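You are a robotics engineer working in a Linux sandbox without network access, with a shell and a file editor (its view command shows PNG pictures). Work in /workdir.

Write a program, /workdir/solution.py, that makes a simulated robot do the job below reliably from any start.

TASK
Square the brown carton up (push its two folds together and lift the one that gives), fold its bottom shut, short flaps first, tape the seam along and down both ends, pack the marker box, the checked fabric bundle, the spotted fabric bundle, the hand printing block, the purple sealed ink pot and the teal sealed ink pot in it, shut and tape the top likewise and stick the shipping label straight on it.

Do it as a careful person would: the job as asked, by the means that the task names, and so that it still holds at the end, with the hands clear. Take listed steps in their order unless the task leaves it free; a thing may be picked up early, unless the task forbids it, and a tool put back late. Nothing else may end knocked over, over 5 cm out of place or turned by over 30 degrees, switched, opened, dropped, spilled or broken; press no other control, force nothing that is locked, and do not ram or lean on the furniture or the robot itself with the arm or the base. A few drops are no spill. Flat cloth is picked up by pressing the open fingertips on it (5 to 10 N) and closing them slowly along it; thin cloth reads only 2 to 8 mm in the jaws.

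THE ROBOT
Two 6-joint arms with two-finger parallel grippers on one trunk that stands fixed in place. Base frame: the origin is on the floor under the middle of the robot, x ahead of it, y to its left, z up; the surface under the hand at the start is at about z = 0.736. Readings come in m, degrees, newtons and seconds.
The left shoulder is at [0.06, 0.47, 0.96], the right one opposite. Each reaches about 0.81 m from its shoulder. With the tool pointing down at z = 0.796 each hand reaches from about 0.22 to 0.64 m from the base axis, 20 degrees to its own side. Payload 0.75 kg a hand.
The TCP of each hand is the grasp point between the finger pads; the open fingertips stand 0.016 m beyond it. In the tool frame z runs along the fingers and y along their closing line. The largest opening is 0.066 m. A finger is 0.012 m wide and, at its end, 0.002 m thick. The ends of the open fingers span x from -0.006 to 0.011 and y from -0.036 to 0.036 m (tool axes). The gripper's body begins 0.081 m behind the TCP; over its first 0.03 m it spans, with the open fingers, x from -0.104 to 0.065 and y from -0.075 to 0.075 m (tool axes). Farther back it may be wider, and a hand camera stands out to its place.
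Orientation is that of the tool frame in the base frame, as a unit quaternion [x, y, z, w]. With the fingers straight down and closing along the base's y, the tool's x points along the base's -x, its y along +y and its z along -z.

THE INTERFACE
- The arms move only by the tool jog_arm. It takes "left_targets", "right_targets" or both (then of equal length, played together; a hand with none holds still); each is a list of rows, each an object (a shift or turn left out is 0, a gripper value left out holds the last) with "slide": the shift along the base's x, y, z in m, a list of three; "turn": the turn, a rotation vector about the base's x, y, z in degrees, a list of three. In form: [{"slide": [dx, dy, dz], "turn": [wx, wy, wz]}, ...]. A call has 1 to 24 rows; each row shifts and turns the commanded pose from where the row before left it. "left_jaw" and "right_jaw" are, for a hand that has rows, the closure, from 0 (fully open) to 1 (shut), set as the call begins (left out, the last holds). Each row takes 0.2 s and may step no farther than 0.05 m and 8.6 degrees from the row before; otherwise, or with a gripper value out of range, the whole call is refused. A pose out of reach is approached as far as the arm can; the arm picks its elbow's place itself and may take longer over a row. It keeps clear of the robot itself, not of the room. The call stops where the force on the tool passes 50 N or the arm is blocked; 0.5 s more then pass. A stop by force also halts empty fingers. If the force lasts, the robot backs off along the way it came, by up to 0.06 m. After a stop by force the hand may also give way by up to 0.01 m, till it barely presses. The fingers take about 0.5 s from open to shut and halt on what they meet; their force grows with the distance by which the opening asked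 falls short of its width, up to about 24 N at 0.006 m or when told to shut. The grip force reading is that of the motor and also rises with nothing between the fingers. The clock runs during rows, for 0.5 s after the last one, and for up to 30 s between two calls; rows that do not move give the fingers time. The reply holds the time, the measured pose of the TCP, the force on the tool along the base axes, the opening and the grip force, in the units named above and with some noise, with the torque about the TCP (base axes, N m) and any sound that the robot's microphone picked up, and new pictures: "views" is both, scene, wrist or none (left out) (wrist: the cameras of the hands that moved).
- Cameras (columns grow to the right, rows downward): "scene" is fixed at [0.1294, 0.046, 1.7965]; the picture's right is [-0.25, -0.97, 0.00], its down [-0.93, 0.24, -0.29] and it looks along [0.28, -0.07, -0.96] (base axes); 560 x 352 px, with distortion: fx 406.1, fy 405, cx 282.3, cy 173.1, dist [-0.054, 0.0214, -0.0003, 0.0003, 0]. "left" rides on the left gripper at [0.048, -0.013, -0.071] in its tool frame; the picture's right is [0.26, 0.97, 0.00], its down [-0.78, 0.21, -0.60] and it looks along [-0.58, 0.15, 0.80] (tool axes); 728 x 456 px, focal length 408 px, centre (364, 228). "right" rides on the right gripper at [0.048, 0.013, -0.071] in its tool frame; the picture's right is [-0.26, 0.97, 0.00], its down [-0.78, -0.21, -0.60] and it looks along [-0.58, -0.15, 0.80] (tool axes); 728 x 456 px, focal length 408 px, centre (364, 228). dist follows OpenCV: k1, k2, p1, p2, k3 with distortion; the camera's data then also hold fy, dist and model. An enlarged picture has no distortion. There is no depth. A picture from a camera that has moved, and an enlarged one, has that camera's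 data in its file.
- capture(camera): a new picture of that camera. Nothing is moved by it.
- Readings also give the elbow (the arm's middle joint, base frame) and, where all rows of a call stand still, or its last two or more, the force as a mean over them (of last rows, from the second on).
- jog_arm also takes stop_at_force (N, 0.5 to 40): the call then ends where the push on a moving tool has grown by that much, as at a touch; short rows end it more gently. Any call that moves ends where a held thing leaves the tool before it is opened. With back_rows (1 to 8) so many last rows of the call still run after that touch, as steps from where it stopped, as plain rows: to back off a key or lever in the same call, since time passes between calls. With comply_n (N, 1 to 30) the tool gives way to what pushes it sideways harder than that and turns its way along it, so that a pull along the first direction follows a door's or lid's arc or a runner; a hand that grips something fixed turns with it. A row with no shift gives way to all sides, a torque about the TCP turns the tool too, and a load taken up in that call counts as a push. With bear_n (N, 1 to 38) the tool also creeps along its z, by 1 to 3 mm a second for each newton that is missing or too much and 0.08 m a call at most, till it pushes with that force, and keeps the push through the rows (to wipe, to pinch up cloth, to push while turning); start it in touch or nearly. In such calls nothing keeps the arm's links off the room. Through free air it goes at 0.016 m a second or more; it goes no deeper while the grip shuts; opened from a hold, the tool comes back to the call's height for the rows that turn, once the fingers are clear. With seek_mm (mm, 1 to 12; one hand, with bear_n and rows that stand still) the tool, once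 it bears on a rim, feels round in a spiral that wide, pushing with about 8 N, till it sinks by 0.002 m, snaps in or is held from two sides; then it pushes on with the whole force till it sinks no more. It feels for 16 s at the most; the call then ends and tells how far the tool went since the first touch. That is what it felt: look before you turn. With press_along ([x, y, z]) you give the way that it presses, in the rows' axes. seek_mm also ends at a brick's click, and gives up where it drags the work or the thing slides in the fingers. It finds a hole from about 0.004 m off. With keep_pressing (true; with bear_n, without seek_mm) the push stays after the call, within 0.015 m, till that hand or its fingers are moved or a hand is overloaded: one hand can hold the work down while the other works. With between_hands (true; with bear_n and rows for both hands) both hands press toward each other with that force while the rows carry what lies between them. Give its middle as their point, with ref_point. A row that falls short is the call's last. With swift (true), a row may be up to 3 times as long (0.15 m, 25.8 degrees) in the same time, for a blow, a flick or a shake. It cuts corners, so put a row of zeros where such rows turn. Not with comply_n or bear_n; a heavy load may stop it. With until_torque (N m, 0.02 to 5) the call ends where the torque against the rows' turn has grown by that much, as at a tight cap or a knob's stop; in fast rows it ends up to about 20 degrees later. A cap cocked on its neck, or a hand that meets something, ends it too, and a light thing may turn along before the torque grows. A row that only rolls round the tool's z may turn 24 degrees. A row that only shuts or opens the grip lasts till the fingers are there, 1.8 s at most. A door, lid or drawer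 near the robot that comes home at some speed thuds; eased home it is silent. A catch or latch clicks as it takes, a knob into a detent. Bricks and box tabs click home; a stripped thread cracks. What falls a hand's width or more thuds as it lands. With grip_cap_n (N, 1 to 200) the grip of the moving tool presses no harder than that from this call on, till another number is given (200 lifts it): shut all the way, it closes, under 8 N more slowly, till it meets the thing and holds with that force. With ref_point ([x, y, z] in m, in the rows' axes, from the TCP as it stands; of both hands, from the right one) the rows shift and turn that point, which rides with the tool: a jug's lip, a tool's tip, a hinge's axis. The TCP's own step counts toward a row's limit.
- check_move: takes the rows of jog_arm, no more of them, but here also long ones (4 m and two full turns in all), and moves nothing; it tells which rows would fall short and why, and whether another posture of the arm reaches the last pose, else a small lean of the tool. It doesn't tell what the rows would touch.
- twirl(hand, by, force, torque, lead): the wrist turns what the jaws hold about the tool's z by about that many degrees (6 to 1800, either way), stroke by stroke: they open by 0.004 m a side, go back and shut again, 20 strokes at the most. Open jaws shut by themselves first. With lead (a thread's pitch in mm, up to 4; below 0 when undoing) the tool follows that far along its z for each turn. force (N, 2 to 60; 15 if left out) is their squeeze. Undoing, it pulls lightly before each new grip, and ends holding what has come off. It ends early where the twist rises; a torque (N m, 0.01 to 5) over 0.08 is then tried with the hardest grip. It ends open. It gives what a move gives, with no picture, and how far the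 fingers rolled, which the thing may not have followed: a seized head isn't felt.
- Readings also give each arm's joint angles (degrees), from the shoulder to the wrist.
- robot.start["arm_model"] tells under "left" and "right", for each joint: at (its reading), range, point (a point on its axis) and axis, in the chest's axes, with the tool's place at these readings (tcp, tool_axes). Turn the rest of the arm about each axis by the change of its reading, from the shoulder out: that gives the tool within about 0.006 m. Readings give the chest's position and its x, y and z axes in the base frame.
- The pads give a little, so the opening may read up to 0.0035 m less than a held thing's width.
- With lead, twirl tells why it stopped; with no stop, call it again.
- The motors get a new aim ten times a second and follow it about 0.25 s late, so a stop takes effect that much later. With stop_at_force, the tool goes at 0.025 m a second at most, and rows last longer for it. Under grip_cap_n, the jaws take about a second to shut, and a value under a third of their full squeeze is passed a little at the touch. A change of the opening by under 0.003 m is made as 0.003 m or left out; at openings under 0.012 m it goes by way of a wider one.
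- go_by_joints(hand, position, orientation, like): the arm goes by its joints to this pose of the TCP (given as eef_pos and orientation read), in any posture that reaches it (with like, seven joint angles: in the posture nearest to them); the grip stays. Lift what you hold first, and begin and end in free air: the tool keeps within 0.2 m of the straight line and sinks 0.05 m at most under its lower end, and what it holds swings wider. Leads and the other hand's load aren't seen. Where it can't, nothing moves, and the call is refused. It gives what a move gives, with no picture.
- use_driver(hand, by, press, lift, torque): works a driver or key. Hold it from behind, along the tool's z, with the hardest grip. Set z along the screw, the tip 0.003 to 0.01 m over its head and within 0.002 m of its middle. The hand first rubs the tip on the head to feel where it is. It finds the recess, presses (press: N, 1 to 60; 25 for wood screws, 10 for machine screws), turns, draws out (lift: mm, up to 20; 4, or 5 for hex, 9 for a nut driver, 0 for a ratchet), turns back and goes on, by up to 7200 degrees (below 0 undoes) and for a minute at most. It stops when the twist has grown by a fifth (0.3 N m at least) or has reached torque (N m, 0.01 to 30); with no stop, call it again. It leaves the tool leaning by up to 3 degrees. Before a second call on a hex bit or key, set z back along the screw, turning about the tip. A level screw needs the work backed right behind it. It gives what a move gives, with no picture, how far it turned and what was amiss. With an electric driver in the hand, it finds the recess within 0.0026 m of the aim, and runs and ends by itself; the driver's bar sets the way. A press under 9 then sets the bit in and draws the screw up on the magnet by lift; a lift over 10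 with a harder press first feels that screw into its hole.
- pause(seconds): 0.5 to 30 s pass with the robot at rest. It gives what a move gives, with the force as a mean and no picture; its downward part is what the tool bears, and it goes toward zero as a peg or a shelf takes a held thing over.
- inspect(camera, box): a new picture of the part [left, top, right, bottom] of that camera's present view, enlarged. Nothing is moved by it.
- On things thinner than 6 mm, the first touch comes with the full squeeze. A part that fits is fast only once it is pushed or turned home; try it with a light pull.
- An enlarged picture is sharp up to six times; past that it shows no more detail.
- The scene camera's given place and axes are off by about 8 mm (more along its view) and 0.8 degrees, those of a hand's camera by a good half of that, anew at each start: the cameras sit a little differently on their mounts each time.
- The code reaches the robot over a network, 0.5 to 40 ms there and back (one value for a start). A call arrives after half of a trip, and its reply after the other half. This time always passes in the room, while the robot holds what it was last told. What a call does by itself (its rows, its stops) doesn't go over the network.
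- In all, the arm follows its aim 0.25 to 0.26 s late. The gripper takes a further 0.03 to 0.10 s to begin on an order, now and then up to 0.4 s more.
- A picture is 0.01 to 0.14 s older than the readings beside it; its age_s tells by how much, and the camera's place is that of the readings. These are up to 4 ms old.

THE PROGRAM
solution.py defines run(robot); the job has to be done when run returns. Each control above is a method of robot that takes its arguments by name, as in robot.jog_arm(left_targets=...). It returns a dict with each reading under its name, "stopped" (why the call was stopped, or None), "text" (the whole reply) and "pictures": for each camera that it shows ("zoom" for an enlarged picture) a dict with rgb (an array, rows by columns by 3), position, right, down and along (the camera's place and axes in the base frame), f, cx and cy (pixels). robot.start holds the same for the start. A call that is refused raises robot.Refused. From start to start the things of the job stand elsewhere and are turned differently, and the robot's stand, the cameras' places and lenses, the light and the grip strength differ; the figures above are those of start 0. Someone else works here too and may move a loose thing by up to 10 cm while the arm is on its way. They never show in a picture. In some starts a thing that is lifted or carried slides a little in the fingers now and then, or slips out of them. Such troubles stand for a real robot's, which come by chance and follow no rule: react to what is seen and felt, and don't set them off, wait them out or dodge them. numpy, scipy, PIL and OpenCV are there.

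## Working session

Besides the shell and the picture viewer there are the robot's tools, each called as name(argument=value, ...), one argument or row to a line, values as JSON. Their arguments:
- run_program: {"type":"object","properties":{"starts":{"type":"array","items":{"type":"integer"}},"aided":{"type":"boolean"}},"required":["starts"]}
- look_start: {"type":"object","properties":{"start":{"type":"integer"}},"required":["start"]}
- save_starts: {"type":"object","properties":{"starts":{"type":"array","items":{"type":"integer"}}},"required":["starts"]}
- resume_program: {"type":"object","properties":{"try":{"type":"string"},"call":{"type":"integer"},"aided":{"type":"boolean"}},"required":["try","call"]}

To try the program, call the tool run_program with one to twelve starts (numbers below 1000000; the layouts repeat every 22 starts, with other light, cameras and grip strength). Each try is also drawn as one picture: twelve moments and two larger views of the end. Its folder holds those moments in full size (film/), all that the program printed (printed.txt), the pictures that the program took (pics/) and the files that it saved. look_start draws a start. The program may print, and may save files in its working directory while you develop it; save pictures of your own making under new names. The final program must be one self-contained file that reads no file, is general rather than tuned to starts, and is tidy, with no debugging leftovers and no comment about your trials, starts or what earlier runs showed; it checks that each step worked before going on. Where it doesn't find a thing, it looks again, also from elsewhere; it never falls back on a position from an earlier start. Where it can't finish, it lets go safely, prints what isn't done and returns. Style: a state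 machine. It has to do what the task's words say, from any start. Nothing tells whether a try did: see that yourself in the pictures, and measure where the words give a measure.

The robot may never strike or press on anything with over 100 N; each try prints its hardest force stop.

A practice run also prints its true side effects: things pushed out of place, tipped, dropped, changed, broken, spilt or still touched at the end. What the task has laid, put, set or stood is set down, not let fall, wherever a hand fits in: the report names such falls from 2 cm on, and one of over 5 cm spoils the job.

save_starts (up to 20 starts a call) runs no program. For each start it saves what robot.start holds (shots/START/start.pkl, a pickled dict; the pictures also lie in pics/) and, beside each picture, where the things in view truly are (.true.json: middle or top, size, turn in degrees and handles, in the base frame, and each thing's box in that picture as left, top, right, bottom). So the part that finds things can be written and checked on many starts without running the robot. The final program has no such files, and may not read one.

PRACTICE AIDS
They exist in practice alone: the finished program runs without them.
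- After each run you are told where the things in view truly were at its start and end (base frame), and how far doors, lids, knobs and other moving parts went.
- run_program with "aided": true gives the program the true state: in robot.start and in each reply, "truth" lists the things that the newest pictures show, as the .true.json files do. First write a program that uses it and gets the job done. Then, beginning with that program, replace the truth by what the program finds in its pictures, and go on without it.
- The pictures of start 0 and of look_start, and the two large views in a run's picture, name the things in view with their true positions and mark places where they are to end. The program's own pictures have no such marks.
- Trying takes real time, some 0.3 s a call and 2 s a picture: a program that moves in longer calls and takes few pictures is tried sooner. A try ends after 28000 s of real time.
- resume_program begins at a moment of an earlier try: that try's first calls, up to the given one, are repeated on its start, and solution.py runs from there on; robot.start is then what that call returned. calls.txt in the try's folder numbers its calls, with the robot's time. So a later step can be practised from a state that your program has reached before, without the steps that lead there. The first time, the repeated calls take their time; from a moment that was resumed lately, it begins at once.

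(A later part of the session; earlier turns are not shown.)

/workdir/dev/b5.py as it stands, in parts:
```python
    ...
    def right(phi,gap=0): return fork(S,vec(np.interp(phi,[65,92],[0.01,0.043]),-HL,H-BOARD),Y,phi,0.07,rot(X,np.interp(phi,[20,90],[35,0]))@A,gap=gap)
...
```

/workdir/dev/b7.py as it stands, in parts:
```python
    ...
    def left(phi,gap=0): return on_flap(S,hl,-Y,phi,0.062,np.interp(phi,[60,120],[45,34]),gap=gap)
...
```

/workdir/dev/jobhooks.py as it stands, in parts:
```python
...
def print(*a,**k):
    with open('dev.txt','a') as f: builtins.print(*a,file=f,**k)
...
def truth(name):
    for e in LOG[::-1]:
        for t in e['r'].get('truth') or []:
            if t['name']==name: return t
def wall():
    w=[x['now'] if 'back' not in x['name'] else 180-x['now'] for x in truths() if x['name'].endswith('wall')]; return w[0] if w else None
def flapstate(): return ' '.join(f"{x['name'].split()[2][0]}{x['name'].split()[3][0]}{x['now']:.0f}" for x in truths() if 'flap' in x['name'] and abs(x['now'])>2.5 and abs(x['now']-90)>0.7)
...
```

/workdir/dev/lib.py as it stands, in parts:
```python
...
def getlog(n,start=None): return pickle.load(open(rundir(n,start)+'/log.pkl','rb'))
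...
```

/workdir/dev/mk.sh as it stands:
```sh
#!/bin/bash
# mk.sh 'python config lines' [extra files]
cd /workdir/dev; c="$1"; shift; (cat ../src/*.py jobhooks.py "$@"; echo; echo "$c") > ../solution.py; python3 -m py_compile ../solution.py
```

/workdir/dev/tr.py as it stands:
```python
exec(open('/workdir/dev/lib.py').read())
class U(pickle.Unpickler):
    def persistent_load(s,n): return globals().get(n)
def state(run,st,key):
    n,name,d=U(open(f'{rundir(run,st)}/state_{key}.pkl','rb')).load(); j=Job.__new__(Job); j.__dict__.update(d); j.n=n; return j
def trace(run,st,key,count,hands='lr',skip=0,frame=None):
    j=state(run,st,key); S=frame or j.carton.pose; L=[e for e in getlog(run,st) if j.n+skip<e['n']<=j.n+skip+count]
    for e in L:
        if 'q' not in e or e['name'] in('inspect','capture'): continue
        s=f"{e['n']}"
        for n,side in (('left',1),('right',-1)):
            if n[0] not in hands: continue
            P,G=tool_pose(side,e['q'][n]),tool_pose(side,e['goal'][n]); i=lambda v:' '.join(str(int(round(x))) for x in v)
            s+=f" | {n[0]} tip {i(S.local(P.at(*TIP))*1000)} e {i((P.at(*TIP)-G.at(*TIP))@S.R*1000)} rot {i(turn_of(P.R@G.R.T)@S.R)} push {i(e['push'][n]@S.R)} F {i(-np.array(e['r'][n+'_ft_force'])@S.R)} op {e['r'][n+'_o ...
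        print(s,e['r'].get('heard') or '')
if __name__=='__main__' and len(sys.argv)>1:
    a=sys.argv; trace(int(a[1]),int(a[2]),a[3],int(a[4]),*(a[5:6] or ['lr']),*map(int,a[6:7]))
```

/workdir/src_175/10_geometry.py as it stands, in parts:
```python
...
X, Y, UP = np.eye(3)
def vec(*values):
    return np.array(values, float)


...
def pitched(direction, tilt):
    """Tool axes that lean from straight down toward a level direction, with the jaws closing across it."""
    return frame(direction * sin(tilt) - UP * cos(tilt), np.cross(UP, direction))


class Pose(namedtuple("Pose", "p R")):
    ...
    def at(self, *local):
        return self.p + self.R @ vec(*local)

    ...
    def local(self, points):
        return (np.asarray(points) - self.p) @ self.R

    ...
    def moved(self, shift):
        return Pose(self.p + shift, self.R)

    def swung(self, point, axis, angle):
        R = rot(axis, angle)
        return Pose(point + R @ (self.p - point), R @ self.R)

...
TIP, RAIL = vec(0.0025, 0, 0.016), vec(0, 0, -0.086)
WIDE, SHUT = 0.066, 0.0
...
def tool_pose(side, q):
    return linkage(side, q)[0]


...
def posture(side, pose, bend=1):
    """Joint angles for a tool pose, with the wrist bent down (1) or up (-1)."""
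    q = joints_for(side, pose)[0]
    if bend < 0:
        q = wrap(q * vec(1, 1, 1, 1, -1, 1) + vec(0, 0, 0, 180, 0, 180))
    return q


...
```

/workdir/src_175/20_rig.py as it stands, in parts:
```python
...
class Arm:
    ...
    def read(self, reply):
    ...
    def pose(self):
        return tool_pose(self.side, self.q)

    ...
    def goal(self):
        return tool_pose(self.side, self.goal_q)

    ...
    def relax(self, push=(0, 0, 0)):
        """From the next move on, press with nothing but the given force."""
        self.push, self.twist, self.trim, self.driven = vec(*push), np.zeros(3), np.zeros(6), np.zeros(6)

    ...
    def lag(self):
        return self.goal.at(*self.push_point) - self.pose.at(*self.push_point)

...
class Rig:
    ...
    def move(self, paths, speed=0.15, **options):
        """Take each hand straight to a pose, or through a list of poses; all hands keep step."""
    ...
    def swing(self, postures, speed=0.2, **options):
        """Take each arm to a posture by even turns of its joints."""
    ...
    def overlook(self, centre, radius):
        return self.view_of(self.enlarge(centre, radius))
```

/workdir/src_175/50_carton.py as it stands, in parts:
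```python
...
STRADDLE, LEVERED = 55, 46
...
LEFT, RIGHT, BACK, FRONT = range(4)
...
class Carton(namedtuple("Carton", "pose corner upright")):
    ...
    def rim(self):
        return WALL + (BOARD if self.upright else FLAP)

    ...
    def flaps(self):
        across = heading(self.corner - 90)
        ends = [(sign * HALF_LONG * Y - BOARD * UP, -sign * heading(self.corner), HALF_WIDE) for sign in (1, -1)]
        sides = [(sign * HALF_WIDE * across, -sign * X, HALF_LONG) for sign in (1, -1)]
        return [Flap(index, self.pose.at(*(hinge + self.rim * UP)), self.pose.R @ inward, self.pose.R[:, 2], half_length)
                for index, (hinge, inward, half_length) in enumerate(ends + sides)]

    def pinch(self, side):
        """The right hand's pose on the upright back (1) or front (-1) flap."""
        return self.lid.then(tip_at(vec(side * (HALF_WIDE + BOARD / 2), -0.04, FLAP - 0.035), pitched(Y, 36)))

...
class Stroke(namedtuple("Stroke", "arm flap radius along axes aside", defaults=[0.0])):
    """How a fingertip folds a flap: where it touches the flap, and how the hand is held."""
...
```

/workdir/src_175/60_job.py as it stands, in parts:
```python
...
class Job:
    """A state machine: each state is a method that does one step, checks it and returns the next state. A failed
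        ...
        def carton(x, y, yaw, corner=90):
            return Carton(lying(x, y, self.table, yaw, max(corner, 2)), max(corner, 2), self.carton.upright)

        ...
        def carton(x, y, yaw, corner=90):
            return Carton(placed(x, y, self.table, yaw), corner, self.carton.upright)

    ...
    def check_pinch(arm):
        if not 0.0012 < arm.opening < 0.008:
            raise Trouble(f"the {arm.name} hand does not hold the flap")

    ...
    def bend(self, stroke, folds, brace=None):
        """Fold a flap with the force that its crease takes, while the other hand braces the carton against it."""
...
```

View /workdir/tmp/m.png

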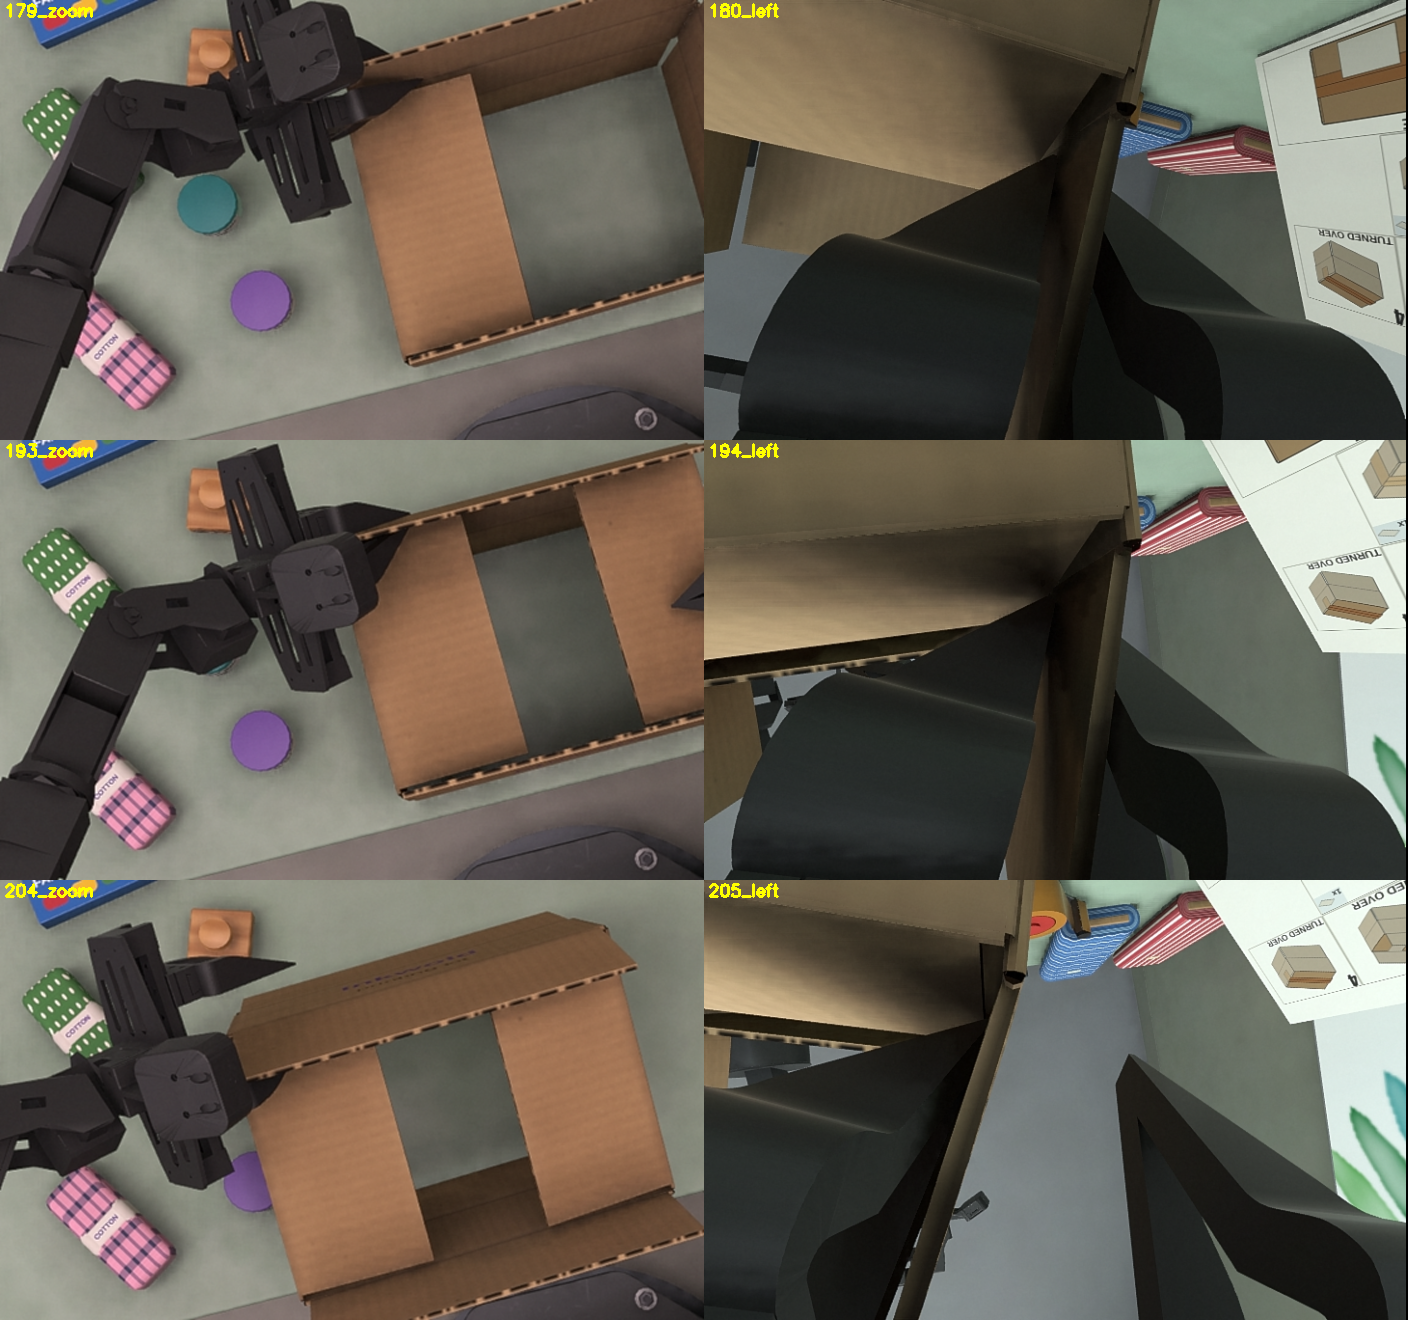

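```bash
cd /workdir && cat dev/lib.py | head -40; ls -d runs/1[4-7]*_start* | sed 's/_start.*//' | uniq -c | tr '\n' ' '; cat tmp/a1.py
```

```text
import glob as _g
exec(''.join(open(f).read() for f in sorted(_g.glob('/workdir/src/*.py'))))
import json,pickle,glob,os,sys,time
np.set_printoptions(precision=4,suppress=True,linewidth=200)
def rundir(n,start=None): return glob.glob(f'/workdir/runs/{int(n):03d}_start{"*" if start is None else start}')[0]
def getlog(n,start=None): return pickle.load(open(rundir(n,start)+'/log.pkl','rb'))
def out(im,name='m'): cv2.imwrite(f'/workdir/tmp/{name}.png',np.ascontiguousarray(im[:,:,::-1]))
def loadpic(f):
    f=f[:-4] if f.endswith('.png') else f
    p=json.load(open(f+'.json'))
    p={k:(np.array(v) if isinstance(v,list) else v) for k,v in p.items()}
    p['rgb']=cv2.imread(f+'.png')[:,:,::-1].copy()
    return p
def tile(ims,cols):
    h=max(i.shape[0] for i in ims);w=max(i.shape[1] for i in ims)
    ims=[np.pad(i,((0,h-i.shape[0]),(0,w-i.shape[1]),(0,0))) for i in ims]
    while len(ims)%cols: ims.append(np.zeros_like(ims[0]))
    return np.vstack([np.hstack(ims[i:i+cols]) for i in range(0,len(ims),cols)])
def getview(n,start,call):
    V=pickle.load(open(rundir(n,start)+'/views.pkl','rb')); d=V[call if call>=0 else sorted(V)[call]]
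    return View(dict(d['pic'],rgb=cv2.imdecode(d['png'],1)),Pose(*d['pose']),d['tint'])
COL=dict(table=(0,90,0),grey=(90,90,90),card=(200,140,60),tape=(255,200,0),red=(255,0,0),blue=(0,0,255),teal=(0,200,200),purple=(160,0,255),pink=(255,120,200),green=(0,255,0),lilac=(200,180,255),white=(255,255,255))
def classes(v):
    im=np.zeros_like(v.rgb)
    for k,c in COL.items(): im[v.colours[k]]=c
    return im
def drawn(v,pieces,col=(0,255,255),im=None):
    im=v.rgb.copy() if im is None else im
    cv2.drawContours(im,cv2.findContours(outline(v,pieces),1,2)[0],-1,col,1); return im
      1 runs/142       1 runs/143      12 runs/144       1 runs/145       1 runs/146       1 runs/147       1 runs/148       1 runs/149       1 runs/150      12 runs/151      12 runs/152       1 runs/153       1 runs/154       1 runs/155       1 runs/156       1 runs/157       1 runs/158       1 runs/159       1 runs/160      12 runs/161      12 runs/162      12 runs/163       1 runs/164       1 runs/165       1 runs/166       1 runs/167       1 runs/168       1 runs/169       1 runs/170      12 runs/171       1 runs/172       1 runs/173       1 runs/174      12 runs/175       1 runs/176       1 runs/177       1 runs/178       1 runs/179 exec(open('/workdir/dev/cv.py').read())
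run,st,a,b=map(int,sys.argv[1:5]); n=sys.argv[5]; side=1 if n=='left' else -1
for e in getlog(run,st):
    if a<=e['n']<=b and 'q' in e and e['name'] not in('inspect','capture'):
        P=tool_pose(side,e['q'][n]); G=tool_pose(side,e['goal'][n])
        print(e['n'],P.at(*TIP).round(3),((P.at(*TIP)-G.at(*TIP))*1000).round(),e['goal'][n].round(),np.delete(e['r'][n+'_joint angles'],2).round(),e['r'].get(n+'_opening'))
```

```bash
cd /workdir && cat > tmp/p1.py <<'EOF'
import sys; argv=sys.argv; sys.argv=argv[:1]
exec(open('/workdir/dev/tr.py').read())
rows=[]
for run in map(int,argv[1:]):
  for d in sorted(glob.glob(f'/workdir/runs/{run}_start*')):
    st=int(d.split('start')[-1])
    try: L=getlog(run,st)
    except Exception: continue
    for f in sorted(glob.glob(d+'/state_fold_right*.pkl')):
        key=f.split('state_')[-1][:-4]
        j=state(run,st,key); n=j.n
        E=[e for e in L if e['n']>=n and 'q' in e]
        e0=E[0]; T=e0['r'].get('truth') or []
        which='top' if j.carton.upright else 'bottom'
        fl=[t for t in T if t['name'].endswith(which+' flap')]
        P=tool_pose(1,e0['q']['left']); tip=P.at(*TIP)
        longs=[t for t in fl if 'back' in t['name'] or 'front' in t['name']]
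        shorts=[t['now'] for t in fl if t not in longs]
        hz=longs[0]['pivot'][2] if longs else np.nan
        k=next(i for i,e in enumerate(E) if i>0 and e['name']=='inspect')
        e1=E[k-2]; T=E[k]['r'].get('truth') or []
        fl=[t for t in T if t['name'].endswith(which+' flap')]
        lb=max([t['now'] for t in fl if 'back' in t['name'] or 'front' in t['name']],default=np.nan)
        P1=tool_pose(1,e1['q']['left']); G1=tool_pose(1,e1['goal']['left'])
        rows.append((j.carton.upright,round(e1['r']['left_opening']*1000,1),run,st,round((tip[2]-hz)*1000,1),round((j.carton.pose.local(tip)[2]-j.carton.rim)*1000,1),round(max(shorts,default=0)),round(j.carton.corner),lb,(-np.array(e1['r']['left_ft_force'])).round(),round(e1['r']['left_ft_torque'][1],1)))
print('upright op run st tip-hinge(true) tip-rim(model) leftflap corner backflap F Ty')
for r in sorted(rows,key=lambda r:(r[0],r[4])):
    if not r[0] or r[1]>4: print(*r)
EOF
python3 tmp/p1.py 144 151 152 161 162
```

```text
upright op run st tip-hinge(true) tip-rim(model) leftflap corner backflap F Ty
False 3.2 144 1062 -0.2 3.4 83 89 46.4 [-8.  4. -6.] 1.4
False 4.7 151 58 0.0 4.3 86 88 44.1 [ -5.   4. -10.] 1.7
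False 3.0 161 73 1.1 5.9 83 87 45.3 [-8.  3. -6.] 1.3
False 2.9 151 54 1.2 2.5 87 88 45.9 [-7.  2. -8.] 1.9
False 3.8 152 64 1.4 3.6 84 89 43.2 [-8.  3. -7.] 1.4
False 3.2 162 83 1.4 3.5 84 88 46.6 [-6.  2. -8.] 1.8
False 3.2 151 56 1.5 6.3 86 88 45.1 [-5.  4. -6.] 0.8
False 3.0 161 72 1.7 4.2 83 90 46.1 [-7.  3. -6.] 1.4
False 3.3 161 78 1.7 3.8 87 88 46.7 [ -3.   0. -10.] 1.9
False 3.1 162 79 1.7 3.5 85 88 44.8 [-9.  6. -5.] 1.1
False 3.0 144 41 1.8 4.6 84 86 46.2 [-8.  3. -7.] 1.7
False 3.2 152 67 1.9 4.6 84 88 45.1 [-6.  3. -8.] 1.9
False 3.7 161 71 2.0 4.4 82 89 42.9 [-9.  4. -4.] 1.0
False 3.0 162 88 2.1 4.3 86 88 45.9 [-8.  6. -5.] 1.1
False 3.1 152 62 2.2 6.5 82 88 42.5 [-9.  3. -5.] 1.3
False 2.7 162 89 2.3 4.3 85 87 45.2 [-8.  6. -5.] 1.1
False 3.1 144 1037 2.4 3.5 83 87 42.9 [-8.  6. -3.] 1.1
False 3.1 161 76 2.4 4.5 86 88 46.5 [-7.  4. -7.] 1.4
False 3.8 161 69 2.6 7.7 80 87 40.9 [-8.  5. -0.] 0.4
False 3.5 162 81 2.6 2.3 85 90 43.3 [-7.  4. -5.] 1.2
False 2.6 151 53 2.7 3.9 85 88 44.6 [-7.  4. -8.] 1.3
False 3.2 162 86 2.8 4.8 81 88 42.5 [-9.  4. -7.] 1.5
False 3.4 151 1095 2.9 4.8 83 86 42.0 [-7.  4. -9.] 1.8
False 3.2 151 55 2.9 4.3 84 88 47.4 [-8.  4. -8.] 1.6
False 3.1 144 1015 3.0 4.9 80 88 42.8 [-8.  3. -7.] 1.9
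False 4.4 144 1090 3.0 4.9 86 89 45.0 [ -8.   4. -10.] 2.2
False 3.7 151 1047 3.0 4.4 86 90 44.9 [ -8.   5. -11.] 2.1
False 3.1 152 1037 3.1 4.2 81 86 42.7 [-7.  3. -8.] 1.8
False 2.6 152 63 3.2 6.5 82 87 45.3 [-8.  4. -7.] 1.7
False 3.1 151 1052 3.3 4.7 82 87 42.6 [ -6.   1. -12.] 2.5
False 3.1 162 91 3.3 4.3 81 87 42.0 [-7.  2. -6.] 1.5
False 2.9 152 59 3.5 5.2 83 87 46.4 [-7.  3. -9.] 1.8
False 3.5 152 66 3.5 5.5 85 86 46.0 [-7.  3. -8.] 2.0
False 3.0 161 77 3.5 4.5 85 88 46.3 [-6.  5. -7.] 1.2
False 3.4 144 1095 3.6 5.4 81 85 43.1 [-7.  5. -4.] 0.7
False 3.3 152 61 3.7 6.7 79 87 42.7 [-8.  5. -3.] 0.9
False 3.0 162 87 3.7 4.8 84 88 46.2 [ -5.  -2. -16.] 3.6
False 4.1 144 1002 3.8 4.8 85 89 44.8 [ -6.   1. -10.] 2.0
False 3.0 144 1052 3.9 5.2 81 87 43.2 [-8.  4. -6.] 1.3
False 3.5 162 90 3.9 4.0 84 88 45.9 [-6.  2. -7.] 1.6
False 4.0 144 1005 4.0 3.8 82 87 43.4 [-9.  5. -3.] 1.0
False 2.9 144 52 4.0 4.5 84 87 45.3 [ -7.  -1. -12.] 2.5
False 2.9 151 52 4.1 3.7 85 86 46.4 [-6.  3. -8.] 1.5
False 3.0 152 68 4.2 4.2 84 87 46.0 [ -7.   0. -10.] 2.3
False 3.0 161 80 4.4 5.8 80 88 43.6 [-8.  4. -5.] 1.4
False 3.4 151 1005 4.6 4.4 82 86 44.1 [-8.  5. -3.] 1.0
False 3.4 151 57 4.6 4.5 82 86 43.6 [-10.   7.  -1.] 0.5
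False 3.1 161 79 4.8 4.7 82 87 41.2 [-9.  7. -2.] 0.6
False 3.8 161 70 5.0 5.2 78 87 41.4 [-7.  5. -3.] 0.4
False 3.1 162 84 5.1 6.3 80 87 43.0 [-8.  4. -7.] 1.4
False 3.0 152 60 5.2 4.8 83 88 44.8 [-6.  3. -8.] 1.4
False 3.1 161 75 5.3 6.3 80 88 42.1 [-8.  5. -7.] 1.5
False 3.4 162 85 5.4 6.2 80 88 42.2 [-7.  5. -6.] 1.3
False 3.3 144 1043 5.7 6.7 82 86 42.8 [-6.  1. -9.] 2.0
False 3.2 152 58 5.8 5.7 80 87 41.8 [-8.  6. -4.] 1.3
False 3.5 162 82 5.8 5.5 83 88 43.1 [-8.  4. -7.] 1.5
False 3.0 152 65 5.9 4.6 84 87 46.1 [-6.  2. -8.] 1.6
False 3.2 161 74 6.1 7.1 79 86 42.3 [-8.  3. -8.] 1.5
False 3.2 144 1047 7.1 7.6 80 90 40.3 [-10.   6.  -6.] 1.4
True 6.3 151 1047 6.4 3.8 88 93 38.4 [  2.  -6. -19.] 2.6
```

```bash
cd /workdir && dev/mk.sh "STOP='carry_over REVIEW'"
```

```text
(no output)
```

run_program(
  starts=[105,100],
  aided=true,
)

```text
start 105: the program ran to its end; ended at 234 s after 165 calls; force stops 0; side effects: kit carton back is still touched; kit carton back bottom is still touched; kit carton left bottom is still touched; picture: runs/181_start105/film.png
truly, at the start (base frame, m): brown carton middle [0.421, -0.04, 0.736], turned -84.0 degrees; marker box middle [0.666, 0.229, 0.744], turned -85.0 degrees; brown carton inside top [0.377, -0.045, 0.823], turned -84.0 degrees; checked fabric bundle middle [0.398, 0.3, 0.75], turned -62.0 degrees; spotted fabric bundle middle [0.549, 0.275, 0.75], turned -67.0 degrees; hand printing block middle [0.58, 0.154, 0.756], turned -113.0 degrees; sealed ink pot middle [0.391, 0.181, 0.755], turned -66.0 degrees; sealed ink pot middle [0.472, 0.196, 0.755], turned -102.0 degrees; shipping label middle [0.41, -0.586, 0.809], turned -67.0 degrees; brown carton left wall middle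 [0.418, -0.005, 0.743], turned to 2.0 degrees (shut 90.0, open 0.0); brown carton left top flap middle [0.507, 0.004, 0.743], turned to 0.0 degrees (shut 90.0, open 0.0); brown carton left bottom flap middle [0.328, -0.015, 0.743], turned to 0.0 degrees (shut 90.0, open 0.0); brown carton front bottom flap middle [0.328, -0.051, 0.736], turned to 0.0 degrees (shut 90.0, open 0.0); brown carton front top flap middle [0.515, -0.03, 0.736], turned to 0.0 degrees (shut 90.0, open 0.0); brown carton back bottom flap middle [0.347, -0.22, 0.746], turned to 0.0 degrees (shut 90.0, open 0.0); brown carton back wall middle [0.44, -0.209, 0.746], turned to 178.0 degrees (shut 90.0, open 0.0)
truly, at the end (base frame, m): brown carton middle [0.299, -0.032, 0.872], turned -95.0 degrees; marker box middle [0.666, 0.229, 0.744], turned -85.0 degrees; brown carton inside top [0.386, -0.039, 0.916], turned -95.0 degrees; checked fabric bundle middle [0.398, 0.3, 0.75], turned -62.0 degrees; spotted fabric bundle middle [0.549, 0.275, 0.75], turned -67.0 degrees; hand printing block middle [0.579, 0.156, 0.756], turned -111.0 degrees; sealed ink pot middle [0.391, 0.181, 0.755], turned -66.0 degrees; sealed ink pot middle [0.472, 0.196, 0.755], turned -102.0 degrees; shipping label middle [0.41, -0.586, 0.809], turned -67.0 degrees; brown carton left bottom flap middle [0.393, 0.04, 0.917], turned to 91.3 degrees (shut 90.0, open 0.0); brown carton back bottom flap middle [0.443, -0.042, 0.954], turned to 43.0 degrees (shut 90.0, open 0.0); brown carton left wall middle [0.396, 0.083, 0.871], turned to 90.3 degrees (shut 90.0, open 0.0); brown carton back wall middle [0.473, -0.045, 0.872], turned to 89.7 degrees (shut 90.0, open 0.0); brown carton right bottom flap middle [0.379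, -0.116, 0.922], turned to 86.3 degrees (shut 90.0, open 0.0); brown carton left top flap middle [0.396, 0.083, 0.781], turned to -1.2 degrees (shut 90.0, open 0.0); brown carton back top flap middle [0.472, -0.046, 0.778], turned to 1.3 degrees (shut 90.0, open 0.0)
truly, parts that move: brown carton left wall turns from 90 (shut) to 0 (open) degrees: 2 at the start, 2 to 135 on the way, 90.3 at the end; brown carton left top flap turns from 90 (shut) to 0 (open) degrees: 0 at the start, -1.2 to 0.2 on the way, -1.2 at the end; brown carton left bottom flap turns from 90 (shut) to 0 (open) degrees: 0 at the start, 0 to 91.8 on the way, 91.3 at the end; brown carton front bottom flap turns from 90 (shut) to 0 (open) degrees: 0 at the start, -1.3 to 0.8 on the way, -0.9 at the end; brown carton front top flap turns from 90 (shut) to 0 (open) degrees: 0 at the start, 0 to 0 on the way, 0 at the end; brown carton back bottom flap turns from 90 (shut) to 0 (open) degrees: 0 at the start, -9.3 to 43 on the way, 43 at the end; brown carton back wall turns from 90 (shut) to 0 (open) degrees: 178 at the start, 45 to 178 on the way, 89.7 at the end; brown carton back top flap turns from 90 (shut) to 0 (open) degrees: 0 at the start, -0.6 to 1.4 on the way, 1.3 at the end

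start 100: the program ran to its end; ended at 230 s after 161 calls; force stops 0; side effects: kit carton back is still touched; kit carton back bottom is still touched; kit carton left bottom is still touched; picture: runs/181_start100/film.png
truly, at the start (base frame, m): brown carton middle [0.443, 0.05, 0.737], turned -95.0 degrees; marker box middle [0.66, 0.323, 0.745], turned -117.0 degrees; brown carton inside top [0.399, 0.054, 0.823], turned -95.0 degrees; checked fabric bundle middle [0.37, 0.404, 0.751], turned -99.0 degrees; spotted fabric bundle middle [0.518, 0.383, 0.751], turned -104.0 degrees; hand printing block middle [0.563, 0.268, 0.756], turned -95.0 degrees; sealed ink pot middle [0.333, 0.282, 0.755], turned -96.0 degrees; sealed ink pot middle [0.442, 0.253, 0.755], turned -49.0 degrees; shipping label middle [0.4, -0.496, 0.81], turned -99.0 degrees; brown carton back bottom flap middle [0.335, -0.111, 0.746], turned to 0.0 degrees (shut 90.0, open 0.0); brown carton front bottom flap middle [0.35, 0.058, 0.737], turned to 0.0 degrees (shut 90.0, open 0.0); brown carton back wall middle [0.428, -0.119, 0.746], turned to 178.0 degrees (shut 90.0, open 0.0); brown carton left bottom flap middle [0.357, 0.093, 0.744], turned to 0.0 degrees (shut 90.0, open 0.0); brown carton left wall middle [0.446, 0.085, 0.744], turned to 2.0 degrees (shut 90.0, open 0.0); brown carton back top flap middle [0.521, -0.128, 0.746], turned to 0.0 degrees (shut 90.0, open 0.0); tissue paper pack middle [0.565, 0.552, 0.75], turned -88.0 degrees
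truly, at the end (base frame, m): brown carton middle [0.306, -0.029, 0.872], turned -94.0 degrees; marker box middle [0.66, 0.323, 0.745], turned -117.0 degrees; brown carton inside top [0.393, -0.035, 0.917], turned -94.0 degrees; checked fabric bundle middle [0.37, 0.404, 0.751], turned -99.0 degrees; spotted fabric bundle middle [0.518, 0.383, 0.751], turned -104.0 degrees; hand printing block middle [0.563, 0.268, 0.756], turned -95.0 degrees; sealed ink pot middle [0.333, 0.282, 0.755], turned -96.0 degrees; sealed ink pot middle [0.442, 0.253, 0.755], turned -49.0 degrees; shipping label middle [0.4, -0.496, 0.81], turned -99.0 degrees; brown carton left bottom flap middle [0.397, 0.041, 0.917], turned to 91.7 degrees (shut 90.0, open 0.0); brown carton back bottom flap middle [0.448, -0.045, 0.953], turned to 45.9 degrees (shut 90.0, open 0.0); brown carton back wall middle [0.479, -0.047, 0.872], turned to 92.3 degrees (shut 90.0, open 0.0); brown carton left wall middle [0.401, 0.083, 0.871], turned to 87.7 degrees (shut 90.0, open 0.0); brown carton right bottom flap middle [0.389, -0.117, 0.92], turned to 88.8 degrees (shut 90.0, open 0.0); brown carton back top flap middle [0.478, -0.048, 0.778], turned to 0.8 degrees (shut 90.0, open 0.0); brown carton left top flap middle [0.401, 0.084, 0.781], turned to -1.3 degrees (shut 90.0, open 0.0)
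truly, parts that move: brown carton back bottom flap turns from 90 (shut) to 0 (open) degrees: 0 at the start, -9.3 to 45.9 on the way, 45.9 at the end; brown carton front bottom flap turns from 90 (shut) to 0 (open) degrees: 0 at the start, -1.5 to 0.8 on the way, -0.9 at the end; brown carton back wall turns from 90 (shut) to 0 (open) degrees: 178 at the start, 45 to 178 on the way, 92.3 at the end; brown carton left bottom flap turns from 90 (shut) to 0 (open) degrees: 0 at the start, 0 to 93.4 on the way, 91.7 at the end; brown carton left wall turns from 90 (shut) to 0 (open) degrees: 2 at the start, 2 to 135 on the way, 87.7 at the end; brown carton back top flap turns from 90 (shut) to 0 (open) degrees: 0 at the start, -0.7 to 0.8 on the way, 0.8 at the end; brown carton front top flap turns from 90 (shut) to 0 (open) degrees: 0 at the start, 0 to 0 on the way, 0 at the end; brown carton right wall turns from 90 (shut) to 0 (open) degrees: 2 at the start, 2 to 135 on the way, 87.7 at the end
```

```bash
cd /workdir && python3 tmp/p1.py 181; python3 dev/tr.py 181 105 fold_left 32 l 3; python3 - <<'EOF'
import sys; sys.argv=sys.argv[:1]
exec(open('/workdir/dev/tr.py').read())
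j=state(181,105,'fold_right')
print({k:v for k,v in j.rig.reply.items() if k.startswith('left_')})
print(j.table,j.left.table,j.right.table)
# failed run's pose in same calibration
a=j.left
a.read({'left_eef_pos': [0.4713, 0.0273, 0.9295], 'left_orientation': [0.659, 0.609, -0.32, 0.303],'left_opening': 0.0024,'left_joint angles': [34.1, 37.5, 0.0, 74.0, -121.8, -53.4, 89.0]})
print(a.pose.at(*TIP), a.goal.at(*TIP))
EOF
```

```text
136 | l tip 89 165 232 e 1 1 -1 rot 0 0 0 push 0 0 0 F 2 0 -2 op 38.2 
137 | l tip 88 164 233 e 0 -1 0 rot 0 0 0 push 0 0 0 F 11 -3 0 op 38.2 
138 | l tip 88 123 233 e 0 -1 0 rot 0 0 0 push 0 0 0 F 10 -6 0 op 38.2 
139 | l tip 87 117 234 e -1 -3 1 rot 0 0 0 push 0 -3 0 F 10 -9 -1 op 38.2 
140 | l tip 90 111 232 e 2 2 0 rot 0 0 0 push 0 -5 -1 F 10 -10 -2 op 38.2 
141 | l tip 90 99 224 e 2 3 -4 rot 0 0 0 push 0 -5 -3 F 12 -13 -2 op 38.4 
142 | l tip 90 89 217 e 2 4 -4 rot 0 0 0 push 0 -5 -5 F 8 -11 -4 op 38.4 
143 | l tip 90 81 208 e 2 4 -5 rot 0 1 0 push 0 -4 -6 F 9 -10 -5 op 38.2 
144 | l tip 90 76 196 e 2 5 -7 rot 1 1 0 push 0 -2 -7 F 10 -9 -7 op 38.4 
145 | l tip 83 63 190 e -5 -4 -1 rot 0 0 0 push 0 -1 -4 F -2 0 -7 op 38.2 
146 | l tip 87 65 189 e -1 -2 -2 rot 0 0 0 push 0 -1 -4 F 10 -6 -4 op 38.2 
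147 | l tip 89 66 193 e 1 -1 2 rot 0 0 0 push 0 -1 -4 F -3 3 2 op 38.2 
148 | l tip 88 68 192 e 0 1 0 rot 0 0 0 push 0 -1 -4 F -12 7 0 op 38.2 
149 | l tip 87 68 191 e -1 1 -1 rot 0 0 0 push 0 -1 -4 F -11 7 -1 op 2.9 
150 | l tip 87 68 191 e -1 1 0 rot 0 0 0 push 0 0 0 F 1 -1 1 op 2.7 
151 | l tip 86 68 191 e -1 1 0 rot 0 0 0 push 0 0 0 F 2 0 1 op 2.7 
152 | l tip 87 68 191 e -1 0 0 rot 0 0 0 push 0 0 0 F 2 0 1 op 2.7 
154 | l tip 86 68 191 e -1 0 0 rot 0 0 0 push 0 0 0 F 4 -1 0 op 2.7 
155 | l tip 86 68 191 e -1 0 0 rot 0 0 0 push 0 0 0 F 3 0 2 op 2.7 
156 | l tip 87 67 192 e -1 0 1 rot 0 0 0 push 0 -3 0 F 1 -4 0 op 2.7 
157 | l tip 87 68 192 e -1 0 1 rot 0 0 0 push 0 -4 0 F -8 1 0 op 2.7 
158 | l tip 87 68 192 e -1 0 0 rot 0 0 0 push 0 -4 0 F -1 -2 1 op 2.7 
159 | l tip 87 68 192 e -1 0 0 rot 0 0 0 push 0 -3 0 F 4 -4 2 op 2.7 
160 | l tip 87 67 192 e -1 0 0 rot 0 0 0 push 0 -1 0 F 0 -1 1 op 2.7 
161 | l tip 87 68 191 e -1 1 -1 rot 0 0 0 push 0 0 0 F -3 1 3 op 2.7 
162 | l tip 87 68 191 e -1 1 -1 rot 0 0 0 push 0 0 0 F -2 1 2 op 2.7 
163 | l tip 87 71 191 e 0 3 -1 rot 0 0 0 push 0 0 -6 F -9 4 -4 op 3.2 
164 | l tip 85 74 191 e 2 6 -1 rot 1 0 0 push 0 0 -6 F -6 1 -8 op 2.9 
165 | l tip 86 74 191 e 2 6 -1 rot 1 -1 0 push 0 0 -6 F -6 2 -6 op 2.9 
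{'left_eef_pos': [0.4709, 0.0284, 0.9275], 'left_orientation': [0.662, 0.609, -0.317, 0.301], 'left_ft_force': [-1.5, 0.2, -1.2], 'left_ft_torque': [0.19, -0.26, 0.25], 'left_opening': 0.0027, 'left_grip_force': 33.3, 'left_joint angles': [34.1, 37.6, 0.0, 74.0, -122.4, -53.5, 89.1], 'left_elbow': [0.2509, 0.3409, 1.162]}
0.7322049719644537 0.7320410256198019 0.7323689183091054
[0.4775 0.0171 0.9256] [0.4784 0.0176 0.9236]Traceback (most recent call last):
  File "/workdir/tmp/p1.py", line 20, in <module>
    k=next(i for i,e in enumerate(E) if i>0 and e['name']=='inspect')
StopIteration
```

```bash
cd /workdir && python3 dev/tr.py 181 105 fold_right 12 r 1; cat > tmp/p2.py <<'EOF'
import sys; argv=sys.argv; sys.argv=argv[:1]
exec(open('/workdir/dev/tr.py').read())
j=state(181,105,'fold_right'); a=j.right
a.read({'right_eef_pos': [0.3594, -0.1204, 0.9425], 'right_orientation': [-0.58, 0.614, 0.368, 0.388],'right_opening': 0.0,'right_joint angles':[30.3, 12.4, 0.0, 122.5, 93.7, 49.0, -128.5]})
print('failed',(j.carton.pose.local(a.pose.at(*TIP))*1000).round())
rows=[]
for run in map(int,argv[1:]):
  for d in sorted(glob.glob(f'/workdir/runs/{run}_start*')):
    st=int(d.split('start')[-1])
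    try: L=getlog(run,st)
    except Exception: continue
    for f in sorted(glob.glob(d+'/state_fold_right*.pkl')):
        key=f.split('state_')[-1][:-4]
        j=state(run,st,key); n=j.n
        E=[e for e in L if e['n']>n and 'q' in e][:16]
        ks=[i for i,e in enumerate(E) if e['push']['left'][2]==-6]
        if not ks: continue
        k=ks[0]
        def ez(e): return round(1000*(tool_pose(-1,e['q']['right']).at(*TIP)-tool_pose(-1,e['goal']['right']).at(*TIP))[2])
        def z(e): return round(1000*(j.carton.pose.local(tool_pose(-1,e['q']['right']).at(*TIP))[2]-j.carton.rim))
        rows.append((int(j.carton.upright),z(E[k-1]),run,st,'z',[z(e) for e in E[k-3:k+2]],'e',ez(E[k-1]),'push',round(-E[k-1]['push']['right'][2],1),'c',round(j.carton.corner),'op',round(E[k+1]['r']['left_opening']*1000,1)))
for r in sorted(rows):
    if not r[0] or r[1]>11: print(*r)
print([r[1] for r in sorted(rows) if r[0]])
EOF
python3 tmp/p2.py 151 152 161 162 181
```

```text
155 | r tip -21 -129 244 e -1 -1 1 rot 0 0 0 push 0 0 0 F 8 6 0 op 0.0 
156 | r tip -18 -109 243 e 1 -1 1 rot 0 0 0 push 0 3 -1 F 8 8 -2 op 0.0 
157 | r tip -18 -94 237 e 0 -2 0 rot 0 0 -1 push 0 4 -2 F 7 10 -3 op 0.0 
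158 | r tip -17 -82 229 e 1 -2 0 rot 0 0 -1 push 0 4 -4 F 5 11 -5 op 0.0 
159 | r tip -16 -73 217 e 1 -2 -2 rot 0 0 0 push 0 3 -5 F 6 9 -4 op 0.0 
160 | r tip -19 -63 204 e -1 0 -2 rot 0 0 0 push 0 1 -5 F 6 6 -5 op 0.0 
161 | r tip -14 -61 198 e 3 -2 4 rot 0 0 -1 push 0 0 -4 F 4 5 -12 op 0.0 
162 | r tip -17 -68 197 e 0 1 5 rot 0 0 0 push 0 0 -4 F -6 -4 -3 op 0.0 
163 | r tip -18 -69 196 e 0 0 4 rot 0 0 0 push 0 0 -4 F -6 -5 -3 op 0.0 
164 | r tip -19 -70 195 e -1 -1 3 rot 0 0 0 push 0 0 -4 F -4 -2 -3 op 0.0 
165 | r tip -30 -150 301 e -2 -1 -1 rot 0 0 0 push 0 0 0 F 0 -2 7 op 0.0 
failed [-15. -68. 199.]
0 5 151 1047 z [28, 13, 5, 3, 3] e -3 push 5.3 c 90 op 3.7
0 5 162 79 z [29, 16, 5, 4, 3] e -3 push 3.9 c 88 op 3.1
0 5 162 87 z [24, 14, 5, 5, 11] e -2 push 4.3 c 88 op 3.0
0 7 151 52 z [32, 17, 7, 6, 5] e 0 push 4.6 c 86 op 2.9
0 7 151 53 z [31, 18, 7, 7, 6] e 0 push 4.4 c 88 op 2.6
0 7 151 1095 z [32, 18, 7, 6, 5] e -1 push 4.1 c 86 op 3.4
0 7 152 66 z [30, 15, 7, 5, 5] e 0 push 4.6 c 86 op 3.5
0 7 152 68 z [29, 17, 7, 5, 5] e 0 push 3.8 c 87 op 3.0
0 8 151 58 z [29, 17, 8, 7, 6] e 1 push 4.5 c 88 op 4.7
0 8 151 1052 z [31, 19, 8, 7, 7] e 1 push 3.8 c 87 op 3.1
0 8 161 78 z [30, 17, 8, 7, 7] e 0 push 4.5 c 88 op 3.3
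0 8 181 100 z [30, 16, 8, 6, 5] e 1 push 4.3 c 88 op 3.2
0 9 151 54 z [29, 17, 9, 8, 6] e 2 push 4.3 c 88 op 2.9
0 9 151 55 z [31, 17, 9, 8, 6] e 2 push 4.5 c 88 op 3.2
0 9 151 57 z [28, 17, 9, 8, 4] e 2 push 3.8 c 86 op 3.4
0 9 161 71 z [19, 11, 9, 8, 7] e 4 push 4.5 c 89 op 3.7
0 9 161 76 z [29, 16, 9, 6, 6] e 1 push 3.8 c 88 op 3.1
0 9 161 77 z [29, 16, 9, 7, 5] e 1 push 4.2 c 88 op 3.0
0 9 161 79 z [29, 17, 9, 8, 4] e 1 push 3.2 c 87 op 3.1
0 9 162 81 z [29, 18, 9, 8, 6] e 1 push 3.9 c 90 op 3.5
0 9 162 89 z [33, 18, 9, 8, 6] e 2 push 4.2 c 87 op 2.7
0 9 162 90 z [29, 17, 9, 8, 6] e 2 push 3.6 c 88 op 3.5
0 10 151 56 z [27, 15, 10, 7, 5] e 2 push 4.6 c 88 op 3.2
0 10 152 58 z [31, 18, 10, 6, 5] e 2 push 3.7 c 87 op 3.2
0 10 152 62 z [17, 12, 10, 9, 8] e 5 push 3.7 c 88 op 3.1
0 10 152 63 z [30, 18, 10, 7, 6] e 3 push 4.1 c 87 op 2.6
0 10 152 64 z [17, 12, 10, 10, 8] e 5 push 4.2 c 89 op 3.8
0 10 152 65 z [31, 19, 10, 9, 7] e 2 push 3.9 c 87 op 3.0
0 10 152 67 z [30, 17, 10, 6, 6] e 3 push 3.7 c 88 op 3.2
0 10 161 69 z [16, 11, 10, 8, 7] e 4 push 4.1 c 87 op 3.8
0 10 161 72 z [31, 17, 10, 6, 5] e 3 push 4.3 c 90 op 3.0
0 10 161 75 z [17, 11, 10, 9, 7] e 4 push 4.8 c 88 op 3.1
0 10 162 83 z [31, 17, 10, 8, 6] e 3 push 3.2 c 88 op 3.2
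0 10 162 88 z [29, 18, 10, 7, 6] e 2 push 3.5 c 88 op 3.0
0 10 181 105 z [17, 12, 10, 9, 8] e 5 push 4.1 c 87 op 2.9
0 11 152 59 z [16, 11, 11, 9, 7] e 5 push 4.6 c 87 op 2.9
0 11 152 60 z [18, 13, 11, 11, 9] e 6 push 3.6 c 88 op 3.0
0 11 152 61 z [18, 13, 11, 11, 8] e 6 push 4.4 c 87 op 3.3
0 11 161 73 z [17, 12, 11, 10, 8] e 5 push 4.2 c 87 op 3.0
0 11 161 80 z [18, 14, 11, 11, 8] e 6 push 4.4 c 88 op 3.0
0 11 162 84 z [17, 13, 11, 11, 9] e 6 push 3.2 c 87 op 3.1
0 11 162 85 z [18, 12, 11, 10, 8] e 5 push 4.6 c 88 op 3.4
0 12 151 1005 z [18, 13, 12, 11, 9] e 6 push 3.6 c 86 op 3.4
0 12 161 70 z [20, 13, 12, 10, 8] e 6 push 4.0 c 87 op 3.8
0 12 161 74 z [17, 14, 12, 11, 9] e 7 push 4.0 c 86 op 3.2
0 12 162 91 z [16, 14, 12, 11, 9] e 7 push 3.3 c 87 op 3.1
0 13 152 1037 z [16, 14, 13, 12, 10] e 7 push 3.6 c 86 op 3.1
0 13 162 82 z [17, 15, 13, 12, 10] e 8 push 3.5 c 88 op 3.5
0 13 162 86 z [16, 14, 13, 12, 9] e 7 push 4.3 c 88 op 3.2
[4, 4, 4, 4, 4, 4, 4, 4, 5, 5, 5, 5, 5, 5, 5, 5, 5, 5, 5, 5, 5, 5, 5, 6, 6, 6, 6, 6, 6, 6, 6, 6, 6, 6, 6, 6, 6, 7, 7, 7, 7, 7, 7, 8, 9]
```

```bash
cd /workdir && cat > dev/x.py <<'EOF'

def tell(job,tag):
    job.rig.overlook(job.carton.middle,0.2); t=truth('brown carton')
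    print('  ',tag,flapstate(),'wall',wall(),'op',job.left.opening,'rlag',(job.right.lag()*1000).round(),'llag',(job.left.lag()*1000).round(),t and t['centre'])
def fold_right(self):
    rig, left, right, axes = self.rig, self.left, self.right, self.carton.pose.R
    stroke = Stroke(right, self.carton.flaps[RIGHT], 0.06, 0.02, axes @ pitched(Y, 64))
    rig.swing({right: posture(-1, stroke.pose(0, 0.02).moved(0.07 * UP))}, jaws={right: SHUT})
    rig.move({right: [stroke.pose(0, 0.02), stroke.pose(0, 0.003)]}, speed=0.08)
    self.bend(stroke, (15, 30, 45, 60, 75, 88), left)
    tell(self,'bent')
    if right.lag()[2] < -0.003:
        if MODE=='press': right.push = -9*UP
        if MODE=='press12': right.push = -12*UP
        rig.move({right: stroke._replace(radius=0.05).pose(90)}, speed=0.02)
        tell(self,'drawn')
    left.relax()
    back = self.carton.flaps[BACK]
    left.push_point, left.push, pinch = left.goal.local(back.hinge), -6 * UP, left.goal
    for fold, torque in ((20, 0.5), (LEVERED, 0.6)):
        left.twist = torque * back.axis
        rig.move({left: pinch.swung(back.hinge, back.axis, fold)}, speed=0.04)
        tell(self,f'lever{fold}')
    self.creased[BACK], self.levered = LEVERED, True
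    self.check_pinch(left)
    right.relax()
    rig.move({right: [right.goal.moved(axes @ shift) for shift in (vec(0, -0.02, 0.025), vec(-0.01, -0.08, 0.04), vec(-0.01, -0.08, 0.11))]}, speed=0.08)
    tell(self,'left')
    return self.carry_over
Job.fold_right=fold_right
EOF
dev/mk.sh "MODE='';STOP='carry_over REVIEW';RESUME=('181_start105','fold_right')" x.py
```

```text
(no output)
```

resume_program(
  try="175_start105",
  call=150,
  aided=true,
)

```text
start 105: the program ran to its end; ended at 232 s after 17 calls; force stops 0; side effects: kit carton left bottom is still touched; kit carton back bottom is still touched; picture: runs/182_start105/film.png
truly, at the start (base frame, m): brown carton middle [0.421, -0.04, 0.736], turned -84.0 degrees; marker box middle [0.666, 0.229, 0.744], turned -85.0 degrees; brown carton inside top [0.377, -0.045, 0.823], turned -84.0 degrees; checked fabric bundle middle [0.398, 0.3, 0.75], turned -62.0 degrees; spotted fabric bundle middle [0.549, 0.275, 0.75], turned -67.0 degrees; hand printing block middle [0.58, 0.154, 0.756], turned -113.0 degrees; sealed ink pot middle [0.391, 0.181, 0.755], turned -66.0 degrees; sealed ink pot middle [0.472, 0.196, 0.755], turned -102.0 degrees; shipping label middle [0.41, -0.586, 0.809], turned -67.0 degrees; brown carton left wall middle [0.418, -0.005, 0.743], turned to 2.0 degrees (shut 90.0, open 0.0); brown carton left top flap middle [0.507, 0.004, 0.743], turned to 0.0 degrees (shut 90.0, open 0.0); brown carton left bottom flap middle [0.328, -0.015, 0.743], turned to 0.0 degrees (shut 90.0, open 0.0); brown carton front bottom flap middle [0.328, -0.051, 0.736], turned to 0.0 degrees (shut 90.0, open 0.0); brown carton front top flap middle [0.515, -0.03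, 0.736], turned to 0.0 degrees (shut 90.0, open 0.0); brown carton back bottom flap middle [0.347, -0.22, 0.746], turned to 0.0 degrees (shut 90.0, open 0.0); brown carton back wall middle [0.44, -0.209, 0.746], turned to 178.0 degrees (shut 90.0, open 0.0)
truly, at the end (base frame, m): brown carton middle [0.302, -0.031, 0.871], turned -94.0 degrees; marker box middle [0.666, 0.229, 0.744], turned -85.0 degrees; brown carton inside top [0.388, -0.038, 0.916], turned -94.0 degrees; checked fabric bundle middle [0.398, 0.3, 0.75], turned -62.0 degrees; spotted fabric bundle middle [0.549, 0.275, 0.75], turned -67.0 degrees; hand printing block middle [0.58, 0.154, 0.756], turned -113.0 degrees; sealed ink pot middle [0.391, 0.181, 0.755], turned -66.0 degrees; sealed ink pot middle [0.472, 0.196, 0.755], turned -102.0 degrees; shipping label middle [0.41, -0.586, 0.809], turned -67.0 degrees; brown carton left bottom flap middle [0.395, 0.042, 0.92], turned to 88.1 degrees (shut 90.0, open 0.0); brown carton back bottom flap middle [0.445, -0.038, 0.955], turned to 43.1 degrees (shut 90.0, open 0.0); brown carton back wall middle [0.476, -0.041, 0.873], turned to 88.8 degrees (shut 90.0, open 0.0); brown carton left wall middle [0.398, 0.086, 0.872], turned to 91.2 degrees (shut 90.0, open 0.0); brown carton right bottom flap middle [0.381, -0.114, 0.922], turned to 85.3 degrees (shut 90.0, open 0.0); brown carton right wall middle [0.38, -0.157, 0.872], turned to 91.2 degrees (shut 90.0, open 0.0); brown carton front bottom flap middle [0.3, -0.031, 0.964], turned to -1.5 degrees (shut 90.0, open 0.0)
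truly, parts that move: brown carton left wall turns from 90 (shut) to 0 (open) degrees: 2 at the start, 2 to 91.5 on the way, 91.2 at the end; brown carton left top flap turns from 90 (shut) to 0 (open) degrees: 0 at the start, 0 to 0 on the way, 0 at the end; brown carton left bottom flap turns from 90 (shut) to 0 (open) degrees: 0 at the start, 0 to 88.2 on the way, 88.1 at the end; brown carton front bottom flap turns from 90 (shut) to 0 (open) degrees: 0 at the start, -1.6 to 0 on the way, -1.5 at the end; brown carton front top flap turns from 90 (shut) to 0 (open) degrees: 0 at the start, 0 to 0 on the way, 0 at the end; brown carton back bottom flap turns from 90 (shut) to 0 (open) degrees: 0 at the start, -0.7 to 43.1 on the way, 43.1 at the end; brown carton back wall turns from 90 (shut) to 0 (open) degrees: 178 at the start, 88.5 to 178 on the way, 88.8 at the end; brown carton back top flap turns from 90 (shut) to 0 (open) degrees: 0.8 at the start, 0.5 to 0.8 on the way, 0.5 at the end
```

```bash
cd /workdir && cat runs/182_start105/dev.txt; dev/mk.sh "MODE='press';STOP='carry_over REVIEW';RESUME=('181_start105','fold_right')" x.py
```

```text
== 153 fold_right t=212 k=0.88
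   bent rb79 lb79 wall 87.6 op 0.0026 rlag [-6.  2. -7.] llag [-0. -1. -3.] [0.299, -0.029, 0.871]
   drawn rb79 lb79 wall 87.6 op 0.0026 rlag [-3. -1. -7.] llag [-1. -1. -3.] [0.299, -0.029, 0.871]
   lever20 rb80 lb84 bb15 wall 90.0 op 0.0032 rlag [-2. -0. -6.] llag [-3. -5. -1.] [0.3, -0.029, 0.871]
   lever46 rb85 lb88 bb41 wall 91.5 op 0.0034 rlag [ 1.  1. -4.] llag [-4. -8. -1.] [0.302, -0.031, 0.871]
   left lb88 bb43 rb85 wall 91.2 op 0.0031 rlag [ 1.  1. -0.] llag [-3. -8. -0.] [0.302, -0.031, 0.871]
== 170 carry_over t=232 k=1.24
end 170
```

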